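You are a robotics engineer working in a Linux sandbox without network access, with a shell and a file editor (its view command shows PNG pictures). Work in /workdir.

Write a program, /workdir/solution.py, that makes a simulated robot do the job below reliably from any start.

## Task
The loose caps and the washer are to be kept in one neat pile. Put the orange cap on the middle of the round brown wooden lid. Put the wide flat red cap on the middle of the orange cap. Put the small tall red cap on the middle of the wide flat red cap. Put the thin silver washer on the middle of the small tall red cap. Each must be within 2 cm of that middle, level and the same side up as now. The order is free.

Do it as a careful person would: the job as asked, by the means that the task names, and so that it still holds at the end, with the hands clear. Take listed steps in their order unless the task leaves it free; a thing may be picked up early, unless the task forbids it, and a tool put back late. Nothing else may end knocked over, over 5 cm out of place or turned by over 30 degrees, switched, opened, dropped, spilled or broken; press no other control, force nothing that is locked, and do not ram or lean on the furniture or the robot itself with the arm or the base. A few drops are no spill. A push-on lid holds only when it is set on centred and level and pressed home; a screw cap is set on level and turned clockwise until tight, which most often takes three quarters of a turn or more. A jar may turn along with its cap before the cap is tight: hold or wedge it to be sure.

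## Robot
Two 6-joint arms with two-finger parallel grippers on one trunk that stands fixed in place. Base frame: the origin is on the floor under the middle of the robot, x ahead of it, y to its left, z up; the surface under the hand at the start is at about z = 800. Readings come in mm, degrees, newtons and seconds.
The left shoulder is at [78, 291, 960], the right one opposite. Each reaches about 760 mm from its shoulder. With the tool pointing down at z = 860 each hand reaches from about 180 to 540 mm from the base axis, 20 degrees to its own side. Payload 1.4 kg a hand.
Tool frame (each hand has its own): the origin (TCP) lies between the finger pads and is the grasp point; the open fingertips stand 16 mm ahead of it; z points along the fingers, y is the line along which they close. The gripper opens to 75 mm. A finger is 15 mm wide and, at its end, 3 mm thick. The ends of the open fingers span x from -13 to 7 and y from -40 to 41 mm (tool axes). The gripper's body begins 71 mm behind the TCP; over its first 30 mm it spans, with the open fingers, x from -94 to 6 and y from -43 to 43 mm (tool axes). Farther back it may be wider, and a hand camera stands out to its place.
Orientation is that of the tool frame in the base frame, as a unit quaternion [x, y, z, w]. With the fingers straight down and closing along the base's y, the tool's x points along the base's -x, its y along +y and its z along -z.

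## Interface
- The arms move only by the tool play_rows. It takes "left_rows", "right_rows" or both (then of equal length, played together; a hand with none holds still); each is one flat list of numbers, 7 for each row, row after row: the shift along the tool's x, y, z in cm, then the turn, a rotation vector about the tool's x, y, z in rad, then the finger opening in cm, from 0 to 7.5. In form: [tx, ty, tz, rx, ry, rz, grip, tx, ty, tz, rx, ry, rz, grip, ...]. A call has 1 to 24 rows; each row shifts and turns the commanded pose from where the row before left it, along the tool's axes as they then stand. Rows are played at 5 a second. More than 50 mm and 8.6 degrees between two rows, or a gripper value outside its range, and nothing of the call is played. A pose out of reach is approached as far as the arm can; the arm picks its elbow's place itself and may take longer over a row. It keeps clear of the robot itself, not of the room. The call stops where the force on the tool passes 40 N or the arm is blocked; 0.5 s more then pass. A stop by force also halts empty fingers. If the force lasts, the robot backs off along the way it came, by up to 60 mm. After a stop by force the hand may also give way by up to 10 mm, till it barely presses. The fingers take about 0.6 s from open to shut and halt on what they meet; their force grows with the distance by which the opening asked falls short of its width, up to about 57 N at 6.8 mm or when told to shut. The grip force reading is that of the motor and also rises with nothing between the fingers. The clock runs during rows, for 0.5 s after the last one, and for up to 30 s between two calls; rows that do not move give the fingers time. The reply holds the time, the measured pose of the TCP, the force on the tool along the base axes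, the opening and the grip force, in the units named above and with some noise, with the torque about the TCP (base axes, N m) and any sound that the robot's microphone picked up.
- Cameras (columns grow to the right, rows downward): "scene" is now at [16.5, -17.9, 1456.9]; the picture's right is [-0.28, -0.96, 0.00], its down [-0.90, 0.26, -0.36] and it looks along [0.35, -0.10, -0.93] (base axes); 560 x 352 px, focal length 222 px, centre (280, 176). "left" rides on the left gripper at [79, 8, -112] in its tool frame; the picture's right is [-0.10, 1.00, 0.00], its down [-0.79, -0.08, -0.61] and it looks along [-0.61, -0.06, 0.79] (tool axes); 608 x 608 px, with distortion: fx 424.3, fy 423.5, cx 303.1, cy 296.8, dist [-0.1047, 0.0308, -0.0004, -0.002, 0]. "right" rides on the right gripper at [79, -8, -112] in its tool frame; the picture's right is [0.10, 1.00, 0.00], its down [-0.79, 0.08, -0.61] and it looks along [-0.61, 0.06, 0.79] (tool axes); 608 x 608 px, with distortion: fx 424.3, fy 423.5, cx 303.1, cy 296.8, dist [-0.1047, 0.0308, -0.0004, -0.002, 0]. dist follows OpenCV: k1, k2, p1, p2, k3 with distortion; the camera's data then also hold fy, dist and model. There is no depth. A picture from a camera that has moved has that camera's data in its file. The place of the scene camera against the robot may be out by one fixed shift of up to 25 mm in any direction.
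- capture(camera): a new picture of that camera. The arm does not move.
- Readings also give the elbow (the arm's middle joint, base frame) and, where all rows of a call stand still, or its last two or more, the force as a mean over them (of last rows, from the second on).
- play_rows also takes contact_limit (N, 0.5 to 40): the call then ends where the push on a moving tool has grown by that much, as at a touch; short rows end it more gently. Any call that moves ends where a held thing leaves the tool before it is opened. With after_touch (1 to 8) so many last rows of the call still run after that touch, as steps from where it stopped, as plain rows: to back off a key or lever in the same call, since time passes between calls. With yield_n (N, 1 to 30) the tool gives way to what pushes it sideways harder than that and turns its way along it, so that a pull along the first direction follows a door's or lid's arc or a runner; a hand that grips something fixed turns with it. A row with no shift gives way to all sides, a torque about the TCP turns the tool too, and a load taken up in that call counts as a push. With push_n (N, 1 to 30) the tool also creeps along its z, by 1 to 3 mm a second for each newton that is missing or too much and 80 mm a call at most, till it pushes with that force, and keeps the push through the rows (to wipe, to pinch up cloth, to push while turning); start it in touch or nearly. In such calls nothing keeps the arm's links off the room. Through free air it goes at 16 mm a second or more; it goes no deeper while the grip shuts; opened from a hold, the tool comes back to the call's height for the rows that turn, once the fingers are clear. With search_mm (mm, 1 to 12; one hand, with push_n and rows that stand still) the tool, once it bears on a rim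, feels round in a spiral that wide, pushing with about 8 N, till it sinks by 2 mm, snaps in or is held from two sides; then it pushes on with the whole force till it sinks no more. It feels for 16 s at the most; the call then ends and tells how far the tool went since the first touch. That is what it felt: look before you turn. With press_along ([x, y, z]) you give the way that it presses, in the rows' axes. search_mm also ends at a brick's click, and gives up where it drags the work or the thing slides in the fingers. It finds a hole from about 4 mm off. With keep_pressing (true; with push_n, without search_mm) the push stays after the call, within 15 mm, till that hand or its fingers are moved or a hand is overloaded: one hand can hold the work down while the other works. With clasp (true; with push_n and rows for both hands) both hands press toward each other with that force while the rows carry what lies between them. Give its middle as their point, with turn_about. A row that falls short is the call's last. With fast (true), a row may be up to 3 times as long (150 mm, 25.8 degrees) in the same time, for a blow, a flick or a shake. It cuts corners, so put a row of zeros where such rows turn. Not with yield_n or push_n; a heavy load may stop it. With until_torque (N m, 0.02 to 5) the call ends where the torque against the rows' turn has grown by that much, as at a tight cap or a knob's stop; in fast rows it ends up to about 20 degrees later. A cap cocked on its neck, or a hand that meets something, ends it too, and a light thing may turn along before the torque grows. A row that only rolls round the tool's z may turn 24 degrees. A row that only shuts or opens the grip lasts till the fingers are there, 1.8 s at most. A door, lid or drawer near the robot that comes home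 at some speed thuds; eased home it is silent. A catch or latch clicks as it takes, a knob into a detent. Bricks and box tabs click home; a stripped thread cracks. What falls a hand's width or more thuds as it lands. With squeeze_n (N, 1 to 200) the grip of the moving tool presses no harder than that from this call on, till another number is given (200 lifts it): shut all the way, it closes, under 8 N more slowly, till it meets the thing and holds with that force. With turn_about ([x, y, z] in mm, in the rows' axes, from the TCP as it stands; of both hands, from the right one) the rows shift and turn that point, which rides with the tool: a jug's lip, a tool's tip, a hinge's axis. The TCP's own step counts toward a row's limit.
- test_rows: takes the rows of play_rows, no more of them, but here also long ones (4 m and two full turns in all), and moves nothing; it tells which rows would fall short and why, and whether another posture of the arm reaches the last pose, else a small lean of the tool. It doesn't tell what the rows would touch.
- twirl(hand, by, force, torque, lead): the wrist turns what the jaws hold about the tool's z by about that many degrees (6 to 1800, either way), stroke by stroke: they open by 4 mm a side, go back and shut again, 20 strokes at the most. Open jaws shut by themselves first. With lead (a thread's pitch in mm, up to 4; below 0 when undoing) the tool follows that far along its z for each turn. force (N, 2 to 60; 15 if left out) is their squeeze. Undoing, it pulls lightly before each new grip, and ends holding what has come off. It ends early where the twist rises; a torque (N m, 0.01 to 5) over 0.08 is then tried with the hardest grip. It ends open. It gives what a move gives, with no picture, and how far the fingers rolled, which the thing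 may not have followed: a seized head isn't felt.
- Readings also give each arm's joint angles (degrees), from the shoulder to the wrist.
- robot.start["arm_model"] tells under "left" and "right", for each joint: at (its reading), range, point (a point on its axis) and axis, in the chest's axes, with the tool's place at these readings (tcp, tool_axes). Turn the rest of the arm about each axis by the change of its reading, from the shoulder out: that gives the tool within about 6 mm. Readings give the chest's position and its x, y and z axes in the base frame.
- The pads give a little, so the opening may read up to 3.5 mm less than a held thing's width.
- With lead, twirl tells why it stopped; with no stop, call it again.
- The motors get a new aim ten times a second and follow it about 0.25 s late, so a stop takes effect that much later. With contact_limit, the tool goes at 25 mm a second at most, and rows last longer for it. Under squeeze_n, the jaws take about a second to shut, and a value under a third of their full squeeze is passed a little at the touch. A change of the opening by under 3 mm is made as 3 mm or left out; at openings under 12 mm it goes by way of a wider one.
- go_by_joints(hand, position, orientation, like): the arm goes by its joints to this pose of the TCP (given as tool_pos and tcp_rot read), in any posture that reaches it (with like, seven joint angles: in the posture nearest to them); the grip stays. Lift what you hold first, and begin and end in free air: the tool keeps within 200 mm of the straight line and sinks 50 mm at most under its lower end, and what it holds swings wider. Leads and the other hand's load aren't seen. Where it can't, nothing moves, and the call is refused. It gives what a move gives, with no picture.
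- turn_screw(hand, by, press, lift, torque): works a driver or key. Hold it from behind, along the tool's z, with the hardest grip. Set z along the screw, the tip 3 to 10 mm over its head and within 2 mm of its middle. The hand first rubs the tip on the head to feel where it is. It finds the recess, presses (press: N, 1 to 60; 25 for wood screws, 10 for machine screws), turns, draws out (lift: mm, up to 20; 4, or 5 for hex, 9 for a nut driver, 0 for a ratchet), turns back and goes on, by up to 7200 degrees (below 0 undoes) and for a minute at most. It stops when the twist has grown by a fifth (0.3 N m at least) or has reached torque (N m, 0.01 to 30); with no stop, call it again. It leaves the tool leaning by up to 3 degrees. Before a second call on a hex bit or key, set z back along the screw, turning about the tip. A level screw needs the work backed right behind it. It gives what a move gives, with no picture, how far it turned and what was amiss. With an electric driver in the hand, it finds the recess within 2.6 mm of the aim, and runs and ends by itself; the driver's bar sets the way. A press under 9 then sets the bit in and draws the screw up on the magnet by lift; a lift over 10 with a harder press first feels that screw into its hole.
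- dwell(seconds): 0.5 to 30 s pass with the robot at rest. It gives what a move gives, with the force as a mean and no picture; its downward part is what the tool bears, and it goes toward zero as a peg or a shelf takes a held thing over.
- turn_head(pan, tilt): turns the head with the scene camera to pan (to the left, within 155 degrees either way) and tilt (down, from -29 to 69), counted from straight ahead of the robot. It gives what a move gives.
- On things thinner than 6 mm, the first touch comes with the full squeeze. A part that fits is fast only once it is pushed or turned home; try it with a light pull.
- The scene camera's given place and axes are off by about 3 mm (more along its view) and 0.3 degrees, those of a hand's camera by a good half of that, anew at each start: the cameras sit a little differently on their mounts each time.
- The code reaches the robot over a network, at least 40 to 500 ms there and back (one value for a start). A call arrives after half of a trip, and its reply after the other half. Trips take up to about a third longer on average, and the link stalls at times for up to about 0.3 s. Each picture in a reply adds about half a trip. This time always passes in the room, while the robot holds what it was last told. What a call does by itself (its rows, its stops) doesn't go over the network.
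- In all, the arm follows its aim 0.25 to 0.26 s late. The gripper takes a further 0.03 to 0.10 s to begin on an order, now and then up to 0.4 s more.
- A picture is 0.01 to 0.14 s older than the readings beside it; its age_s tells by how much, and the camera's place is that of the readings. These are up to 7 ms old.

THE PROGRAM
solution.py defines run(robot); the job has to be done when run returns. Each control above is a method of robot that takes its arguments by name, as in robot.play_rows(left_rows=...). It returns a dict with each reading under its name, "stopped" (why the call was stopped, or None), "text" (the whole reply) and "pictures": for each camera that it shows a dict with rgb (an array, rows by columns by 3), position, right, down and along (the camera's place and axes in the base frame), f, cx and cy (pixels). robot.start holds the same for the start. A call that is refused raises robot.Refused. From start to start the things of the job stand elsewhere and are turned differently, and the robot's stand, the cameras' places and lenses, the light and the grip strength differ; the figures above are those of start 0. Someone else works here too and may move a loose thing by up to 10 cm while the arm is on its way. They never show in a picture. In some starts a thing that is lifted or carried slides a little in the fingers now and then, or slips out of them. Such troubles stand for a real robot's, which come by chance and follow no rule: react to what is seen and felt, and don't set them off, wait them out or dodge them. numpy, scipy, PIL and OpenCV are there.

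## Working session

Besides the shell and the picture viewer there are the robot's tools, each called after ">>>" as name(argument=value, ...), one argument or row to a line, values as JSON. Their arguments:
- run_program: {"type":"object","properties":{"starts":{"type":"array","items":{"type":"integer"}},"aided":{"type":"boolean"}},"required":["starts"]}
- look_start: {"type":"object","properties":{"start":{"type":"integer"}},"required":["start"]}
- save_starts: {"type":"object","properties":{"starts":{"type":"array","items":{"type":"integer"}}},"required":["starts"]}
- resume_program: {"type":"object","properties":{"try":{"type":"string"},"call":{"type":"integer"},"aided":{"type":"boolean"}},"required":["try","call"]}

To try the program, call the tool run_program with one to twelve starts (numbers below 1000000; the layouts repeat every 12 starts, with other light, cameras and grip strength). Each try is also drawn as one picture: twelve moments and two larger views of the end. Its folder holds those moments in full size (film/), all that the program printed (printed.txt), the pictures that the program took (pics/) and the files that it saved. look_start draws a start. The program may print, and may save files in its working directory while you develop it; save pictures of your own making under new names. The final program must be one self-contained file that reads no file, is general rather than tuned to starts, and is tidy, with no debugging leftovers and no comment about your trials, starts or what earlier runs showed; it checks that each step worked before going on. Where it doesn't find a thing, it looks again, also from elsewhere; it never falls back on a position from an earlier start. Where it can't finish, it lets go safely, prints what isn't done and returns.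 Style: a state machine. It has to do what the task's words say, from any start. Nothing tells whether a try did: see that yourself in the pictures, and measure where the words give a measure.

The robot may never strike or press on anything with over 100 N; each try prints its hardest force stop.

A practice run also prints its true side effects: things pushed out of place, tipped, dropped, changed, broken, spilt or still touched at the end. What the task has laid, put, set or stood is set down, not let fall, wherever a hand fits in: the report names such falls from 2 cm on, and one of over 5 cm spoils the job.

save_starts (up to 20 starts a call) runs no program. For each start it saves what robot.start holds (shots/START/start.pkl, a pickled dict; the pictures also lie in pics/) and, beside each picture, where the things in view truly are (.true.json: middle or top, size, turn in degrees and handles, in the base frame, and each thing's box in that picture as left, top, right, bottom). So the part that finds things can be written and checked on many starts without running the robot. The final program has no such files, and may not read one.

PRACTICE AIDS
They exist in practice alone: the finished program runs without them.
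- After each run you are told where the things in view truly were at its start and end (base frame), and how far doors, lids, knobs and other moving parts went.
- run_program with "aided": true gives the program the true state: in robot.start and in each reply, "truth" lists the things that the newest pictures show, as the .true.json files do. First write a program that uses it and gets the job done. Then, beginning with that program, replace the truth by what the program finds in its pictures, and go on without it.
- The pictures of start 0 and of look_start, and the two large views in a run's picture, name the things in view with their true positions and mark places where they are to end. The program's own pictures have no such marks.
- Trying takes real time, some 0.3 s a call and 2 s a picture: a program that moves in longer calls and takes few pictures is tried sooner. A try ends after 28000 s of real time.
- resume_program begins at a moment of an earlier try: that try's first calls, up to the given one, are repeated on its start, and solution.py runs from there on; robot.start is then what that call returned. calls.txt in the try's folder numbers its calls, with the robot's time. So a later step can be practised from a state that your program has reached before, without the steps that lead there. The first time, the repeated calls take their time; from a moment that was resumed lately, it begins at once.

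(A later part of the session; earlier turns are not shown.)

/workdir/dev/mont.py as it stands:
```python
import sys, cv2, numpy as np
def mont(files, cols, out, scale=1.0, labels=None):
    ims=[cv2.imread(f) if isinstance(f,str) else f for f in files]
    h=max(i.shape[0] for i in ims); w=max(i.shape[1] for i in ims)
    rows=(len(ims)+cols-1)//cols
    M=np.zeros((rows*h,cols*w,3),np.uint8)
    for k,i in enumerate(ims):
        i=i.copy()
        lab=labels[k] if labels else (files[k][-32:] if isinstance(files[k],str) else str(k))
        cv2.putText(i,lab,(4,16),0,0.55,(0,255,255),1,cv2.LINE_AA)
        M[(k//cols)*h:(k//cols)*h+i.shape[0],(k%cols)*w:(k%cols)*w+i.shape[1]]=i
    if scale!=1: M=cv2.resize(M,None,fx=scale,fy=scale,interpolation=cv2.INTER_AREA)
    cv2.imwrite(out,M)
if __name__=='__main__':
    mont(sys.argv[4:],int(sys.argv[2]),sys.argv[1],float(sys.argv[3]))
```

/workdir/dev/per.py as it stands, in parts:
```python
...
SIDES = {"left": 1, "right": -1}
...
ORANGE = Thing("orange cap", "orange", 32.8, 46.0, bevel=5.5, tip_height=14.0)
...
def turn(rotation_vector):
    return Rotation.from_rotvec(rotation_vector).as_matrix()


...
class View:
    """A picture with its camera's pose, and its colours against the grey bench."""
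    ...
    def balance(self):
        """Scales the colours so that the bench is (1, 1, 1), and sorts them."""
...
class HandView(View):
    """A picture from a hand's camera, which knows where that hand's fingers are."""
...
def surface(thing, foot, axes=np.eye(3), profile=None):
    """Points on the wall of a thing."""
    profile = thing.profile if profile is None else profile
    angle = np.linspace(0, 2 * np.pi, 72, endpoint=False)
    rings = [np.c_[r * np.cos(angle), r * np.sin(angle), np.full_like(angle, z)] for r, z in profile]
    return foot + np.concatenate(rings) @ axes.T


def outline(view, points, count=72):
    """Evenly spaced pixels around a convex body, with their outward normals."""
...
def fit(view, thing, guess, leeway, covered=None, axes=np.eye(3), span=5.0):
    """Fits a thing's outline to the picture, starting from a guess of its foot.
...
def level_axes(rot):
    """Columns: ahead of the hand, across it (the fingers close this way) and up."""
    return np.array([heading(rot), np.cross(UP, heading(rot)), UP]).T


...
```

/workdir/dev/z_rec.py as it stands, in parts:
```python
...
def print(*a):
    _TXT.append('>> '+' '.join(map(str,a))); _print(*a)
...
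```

```bash
cd /workdir; cat runs/006_start0/trace.txt | cut -c1-200; python3 dev/mont.py dev/m1.png 4 0.6 $(ls runs/006_start0/pics/*.png | tail -12)
```

```text
  #1 t3.3 l n13 [249.1, 430.6, 998.7] w 75.1 gf 0.2 Fz -3.9 
      err [-0.9  0.6 -1.3] [-0.1  0.5 -0.1] 
  #2 t7.0 r n15 [249.9, -430.3, 999.3] w 75.1 gf 0.2 Fz -1.4 
      err [-0.1 -0.3 -0.7] [-0.   0.5  0.3] 
  #3 turn_head {'pan': 0, 'tilt': 60}
  #4 capture {'camera': 'scene'}
== SURVEY -> APPROACH [orange cap]
    plan right lean 15 yaw 29.1
  #5 t15.2 r n18 [461.7, -117.9, 961.1] w 75.1 gf 0.0 Fz -1.4 
      err [1.9 0.  3.9] [ 0.2 -0.5 -0.4] 
  #6 capture {'camera': 'right'}
    fit orange [501.5 -39.9 800.5] d [1.5 0.1 0.5] 0.97 0.97
  #7 t17.4 r n5 [487.9, -48.9, 908.2] w 75.1 gf 0.1 Fz -1.4 
      err [ 0.6 -1.1  0.5] [-0.  -0.3  0.1] 
  #8 capture {'camera': 'right'}
    tilt True [-3.7 -1.3  0. ] mount [0.9 1.1 2.2]
    fit orange [500.4 -47.6 797.5] d [ 3.9  3.3 -3. ] 1.00 1.00
    plan right lean 15 yaw 29.8
== APPROACH -> GRASP [orange cap]
  #9 t20.0 r n5 [500.1, -48.3, 868.7] w 75.1 gf 0.1 Fz 2.3 
      err [ 0.8 -0.1 -1. ] [-0.4  0.3  0. ] 
  #10 capture {'camera': 'right'}
    fit orange [501.3 -49.7 798.9] d [1.  0.9 1.4] 1.00 1.00
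  #11 t21.8 r n3 [497.5, -50.6, 845.3] w 75.1 gf 0.0 Fz -0.5 
      err [-2.8 -0.3 -5.8] [-0.4  0.7 -0.1] 
  #12 t23.2 r n3 [501.0, -50.5, 829.8] w 75.1 gf 0.1 Fz 0.3 
      err [ 0.7 -0.2  0.7] [ 0.2 -0.2 -0.2] 
  #13 t25.7 r n4 [500.0, -51.1, 828.2] w 59.9 gf 13.8 Fz -0.4 
  #14 t27.0 r n3 [500.9, -50.8, 854.9] w 59.9 gf 14.6 Fz -2.7 
      err [0.9 0.3 1.7] [-0. -0.  0.] 
  #15 capture {'camera': 'right'}
    fit orange [507.9 -45.2 818.2] d [ 6.5  5.2 -5.8] 0.43 0.62
    load False [ 7.5  0.  30. ]
== GRASP -> CARRY [orange cap]
  #16 t31.8 r n18 [281.1, 25.0, 911.5] w 59.9 gf 14.2 Fz -0.8 
      err [-1.5 -2.  -1.7] [-0.3 -0.3 -0.2] 
  #17 capture {'camera': 'right'}
    fit orange [283.1  28.7 883.2] d [1.5 3.4 2.6] 0.32 0.59
    load False [ 7.5  0.  30. ]
    fit wooden [310.6  67.8 799.9] d [ 2.6  5.8 -0.1] 0.62 1.00
== CARRY -> SET_DOWN [orange cap]
  #18 t34.2 r n6 [311.7, 69.9, 888.3] w 59.9 gf 14.0 Fz -1.4 
      err [1.3 2.6 5.5] [ 0.6 -0.6  0.2] 
  #19 capture {'camera': 'right'}
    fit orange [314.   73.8 860.5] d [1.7 3.2 3.1] 0.35 0.60
    load False [ 7.5  0.  30. ]
    fit wooden [309.9  68.6 802.4] d [4.2 5.9 2.5] 0.56 1.00
  #20 t35.9 r n3 [308.7, 68.9, 874.7] w 59.9 gf 13.9 Fz 2.1 
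      err [-0.6  1.  -0.5] [0.1 0.2 0. ] 
  #21 t36.9 r n1 [308.4, 68.9, 870.1] w 59.9 gf 14.0 Fz 0.3 
      err [-0.3  0.  -0.6] [-0.2  0.1 -0.1] 
  #22 t37.8 r n1 [308.8, 68.7, 866.5] w 59.9 gf 14.1 Fz 0.6 
      err [ 0.4 -0.2  0.4] [-0.  0.  0.] 
  #23 t38.8 r n1 [308.5, 69.0, 866.1] w 59.9 gf 14.6 Fz 4.4 
      err [-0.3  0.3  3.6] [ 0.2 -0.1  0.1] 
  #24 t39.7 r n1 [308.2, 68.9, 865.5] w 59.9 gf 14.6 Fz 6.6 
      err [-0.3 -0.1  3.4] [ 0.  0. -0.] 
  #25 t40.6 r n1 [308.3, 68.7, 866.0] w 59.9 gf 14.2 Fz 3.3 
  #26 t42.4 r n4 [308.1, 68.6, 865.0] w 75.1 gf 0.1 Fz 1.8 
  #27 t44.3 r n6 [308.7, 68.2, 914.2] w 75.1 gf 0.0 Fz -3.3 
      err [ 0.6 -0.4 -2.8] [-0.1  0.2  0. ] 
== SET_DOWN -> INSPECT [orange cap]
  #28 t45.9 r n4 [282.8, 32.7, 946.7] w 75.1 gf 0.1 Fz -1.0 
      err [ 0.4  1.8 -0.9] [-0.1 -0.  -0. ] 
  #29 capture {'camera': 'right'}
    fit orange [310.7  70.4 839.3] d [ 2.3  4.3 -1.1] 1.00 1.00
    fit wooden [310.4  67.6 801.8] d [2.3 4.6 0.4] 0.78 1.00
>> orange cap: set down 2.9 mm from the middle of the wooden lid
== INSPECT -> APPROACH [wide flat red cap]
    plan left lean 0 yaw -15.8
  #30 t52.5 r n24 [249.6, -430.5, 999.7] w 75.1 gf 0.1 Fz -4.9 
      err [-0.4 -0.5 -0.3] [0.6 0.2 0.2] 
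  #31 t55.8 l n13 [388.5, 245.0, 925.1] w 69.9 gf 0.0 Fz -1.8 
      err [-0.1  1.4  1.8] [ 0.1 -0.5  0.3] 
  #32 capture {'camera': 'left'}
    fit flat [441.6 196.5 797.1] d [ 1.6 -0.5 -2.9] 1.00 1.00
  #33 t57.8 l n4 [428.9, 197.4, 872.4] w 69.9 gf 0.1 Fz -1.0 
      err [ 1.7 -3.2  2. ] [-0.  -0.3  0.1] 
  #34 capture {'camera': 'left'}
    tilt True [ 0.3  0.4 -0. ] mount [-1.4 -1.2  0.5]
    fit flat [440.8 197.  797. ] d [ 1.2 -0.5 -0.2] 1.00 1.00
    plan left lean 0 yaw -15.2
== APPROACH -> GRASP [wide flat red cap]
  #35 t60.5 l n4 [438.2, 198.7, 834.7] w 69.9 gf 0.1 Fz 1.9 
      err [-2.6  1.7 -0.6] [ 0.3  0.4 -0. ] 
  #36 capture {'camera': 'left'}
    fit flat [441.1 199.  797.8] d [0.3 2.  0.9] 1.00 1.00
  #37 t62.3 l n3 [442.6, 198.9, 821.7] w 69.9 gf 0.0 Fz 2.2 
      err [ 1.5 -0.1 -0.1] [-0.2  0.1 -0. ] 
  #38 t63.2 l n1 [443.2, 198.7, 817.7] w 69.9 gf 0.1 Fz 1.8 
      err [ 0.6 -0.2  0. ] [-0.  0.  0.] 
  #39 t64.2 l n1 [443.5, 198.6, 815.7] w 69.9 gf 0.1 Fz 1.7 
      err [ 0.3 -0.1  2. ] [-0.  -0.1 -0. ] 
  #40 t65.1 l n1 [443.7, 198.5, 815.5] w 69.9 gf 0.1 Fz 5.1 
      err [ 0.2 -0.1  3.8] [-0.  0.  0.] 
  #41 t66.0 l n1 [443.5, 198.6, 815.8] w 69.9 gf 0.0 Fz 2.2 
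  #42 t67.1 l n1 [442.3, 199.0, 816.6] w 69.9 gf 0.0 Fz -1.2 
      err [-1.2  0.4 -1.2] [-0.1  0.4  0. ] 
  #43 t69.8 l n4 [442.4, 199.0, 816.3] w 51.4 gf 14.8 Fz -0.1 
  #44 t71.2 l n3 [441.7, 199.5, 838.9] w 51.4 gf 15.6 Fz -2.5 
      err [-0.7  0.5 -2.4] [0.  0.1 0.1] 
  #45 capture {'camera': 'left'}
    fit flat [440.1 199.5 821.1] d [-0.4 -0.2 -1. ] 0.75 1.00
    load True [ 1.5 -0.3 17.9]
== GRASP -> CARRY [wide flat red cap]
  #46 t75.8 l n17 [285.1, 94.7, 949.1] w 51.4 gf 14.8 Fz -2.1 
      err [0.2 0.6 0.8] [ 0.4 -0.3  0. ] 
  #47 capture {'camera': 'left'}
    fit flat [283.3  94.9 931.7] d [-0.6 -0.7  0.4] 0.74 1.00
    load True [ 1.5 -1.2 17.4]
>> wide flat red cap: the pile is not in sight
== RECOVER -> FINISH [wide flat red cap]
  #48 t81.6 l n23 [251.6, 428.5, 996.6] w 75.1 gf 0.1 Fz -2.0 
      err [ 1.6 -1.5 -3.4] [-0.3  0.4 -0.5] 
>> Not done: the wide flat red cap is not on the orange cap.
>> Not done: the small tall red cap is not on the wide flat red cap.
>> Not done: the washer is not on the small tall red cap.
== FINISH -> DONE [wide flat red cap]
```

View /workdir/dev/m1.png

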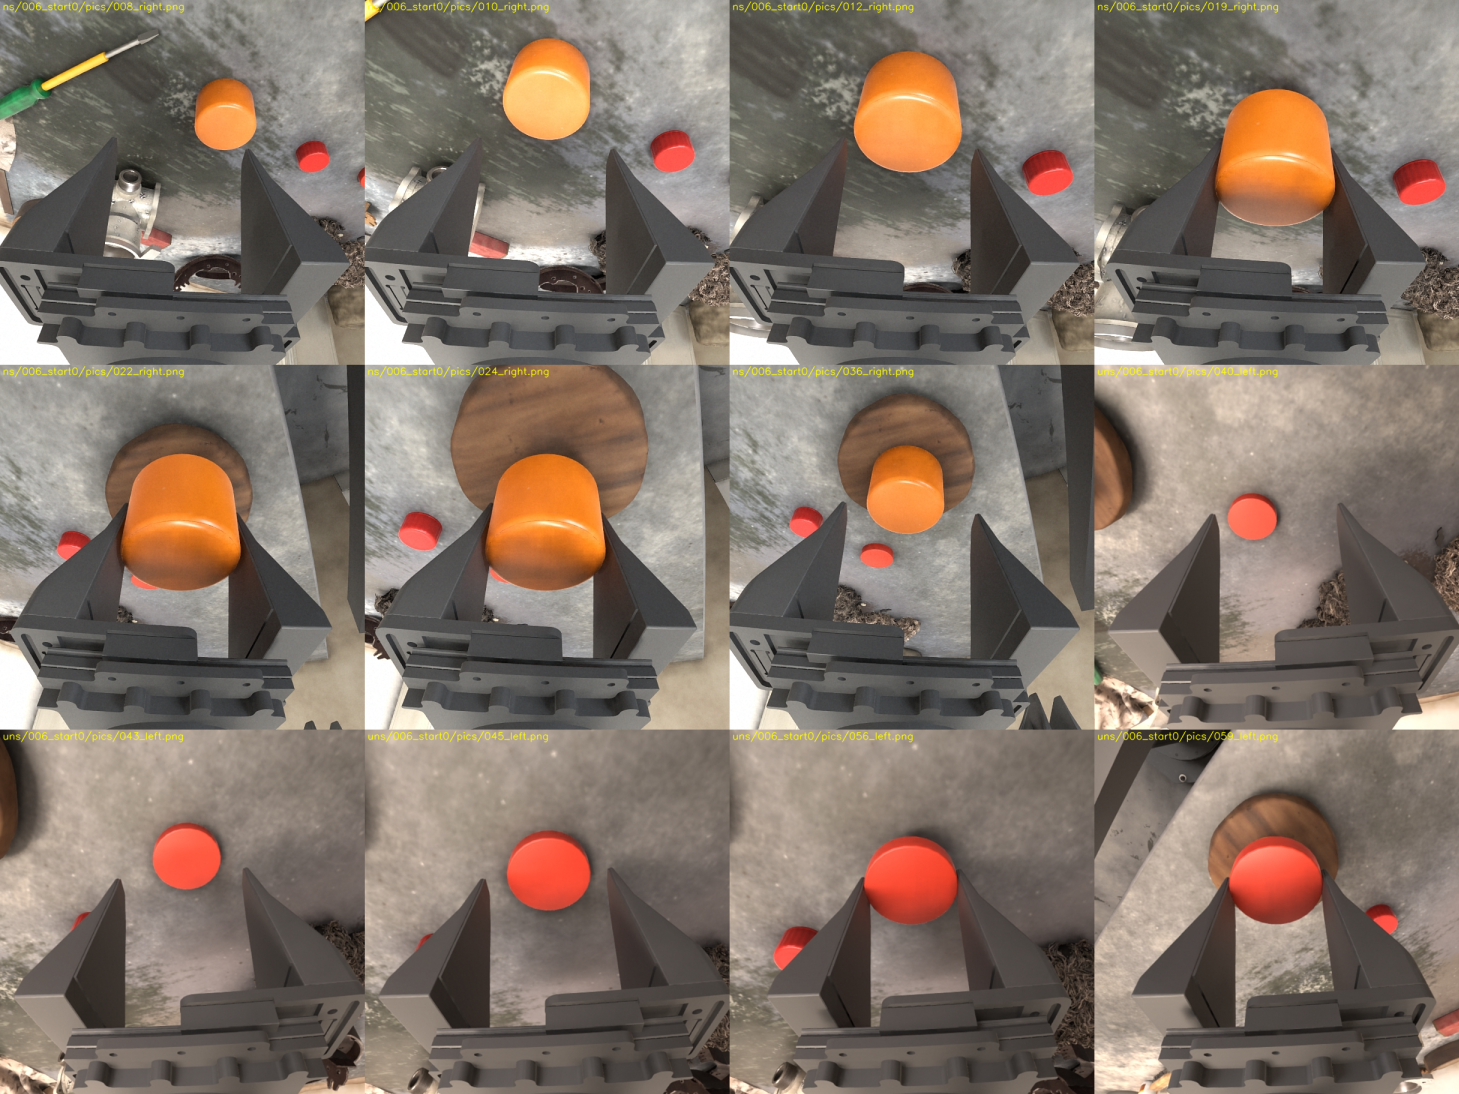

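```bash
cd /workdir; cat > dev/rep.py <<'E'
"""replay a recorded try offline with the present code (as far as calls agree in kind)"""
import sys,pickle; sys.path.insert(0,'/workdir/dev')
from per import *
import per
from mont import mont
np.set_printoptions(suppress=True,linewidth=220,precision=1)
def load(run): return pickle.load(open(f'/workdir/runs/{run}/log.pkl','rb'))
def reading(L,i):
    while 'left_tool_pos' not in L[i][2]: i-=1
    return L[i][2]
def view(L,i,tilt=(0,0,0),mount=None):
    h=L[i][1]['camera']; pic=L[i][2]['pictures'][h]
    if h=='scene': return View(pic).balance()
    r=reading(L,i); R=Rotation.from_quat(r[h+'_tcp_rot']).as_matrix(); P=np.array(r[h+'_tool_pos'])
    if mount is None:
        mount=np.array([79,8*SIDES[h],-112])-R.T@(pic['position']-P)
    return HandView(pic,P,R,turn(np.radians(tilt)),np.array(mount),r[h+'_grip_width']).balance()
def img(L,i): return L[i][2]['pictures'][L[i][1]['camera']]['rgb'][...,::-1].copy()
def draw(im,v,thing,foot,col=(0,255,0),axes=np.eye(3),s=1):
    px,_=outline(v,surface(thing,foot,axes))
    for p in px: cv2.circle(im,tuple(((p+.5)*s-.5).round().astype(int).tolist()),1,col,-1)
    return im
E
cat dev/mont.py; python3 - <<'E'
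import sys; sys.path.insert(0,'dev')
from rep import *
L=load('006_start0'); out=[]
for i in (15,17):
    v=view(L,i,(-3.7,-1.3,0),(0.9,1.1,2.2)); g=v.tool_pos+v.tool_rot@np.array([7.5,0,30])
    f=fit(v,ORANGE,g,(4,1.5,4),None,level_axes(v.tool_rot),8); print(f,g)
    im=cv2.resize(img(L,i),None,fx=2,fy=2); draw(im,v,ORANGE,g,(255,0,0),s=2); draw(im,v,ORANGE,f.foot,s=2)
    im[cv2.resize(v.hidden.astype(np.uint8),None,fx=2,fy=2)>0]//=2
    out.append(im[200:850,300:950]); out.append(cv2.cvtColor(cv2.resize((v.signals['orange']*255).astype(np.uint8),None,fx=2,fy=2),cv2.COLOR_GRAY2BGR)[200:850,300:950])
cv2.imwrite('dev/m1.png',np.vstack([np.hstack(out[:2]),np.hstack(out[2:])]))
E
```

```text
import sys, cv2, numpy as np
def mont(files, cols, out, scale=1.0, labels=None):
    ims=[cv2.imread(f) if isinstance(f,str) else f for f in files]
    h=max(i.shape[0] for i in ims); w=max(i.shape[1] for i in ims)
    rows=(len(ims)+cols-1)//cols
    M=np.zeros((rows*h,cols*w,3),np.uint8)
    for k,i in enumerate(ims):
        i=i.copy()
        lab=labels[k] if labels else (files[k][-32:] if isinstance(files[k],str) else str(k))
        cv2.putText(i,lab,(4,16),0,0.55,(0,255,255),1,cv2.LINE_AA)
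        M[(k//cols)*h:(k//cols)*h+i.shape[0],(k%cols)*w:(k%cols)*w+i.shape[1]]=i
    if scale!=1: M=cv2.resize(M,None,fx=scale,fy=scale,interpolation=cv2.INTER_AREA)
    cv2.imwrite(out,M)
if __name__=='__main__':
    mont(sys.argv[4:],int(sys.argv[2]),sys.argv[1],float(sys.argv[3]))
Sighting(foot=array([507.9, -44.8, 817.8]), seen=np.float64(0.4444444444444444), agreed=np.float64(0.64)) [501.4 -50.4 824. ]
Sighting(foot=array([282.6,  28.5, 882.9]), seen=np.float64(0.4305555555555556), agreed=np.float64(0.6595744680851063)) [280.8  24.8 880.6]
```

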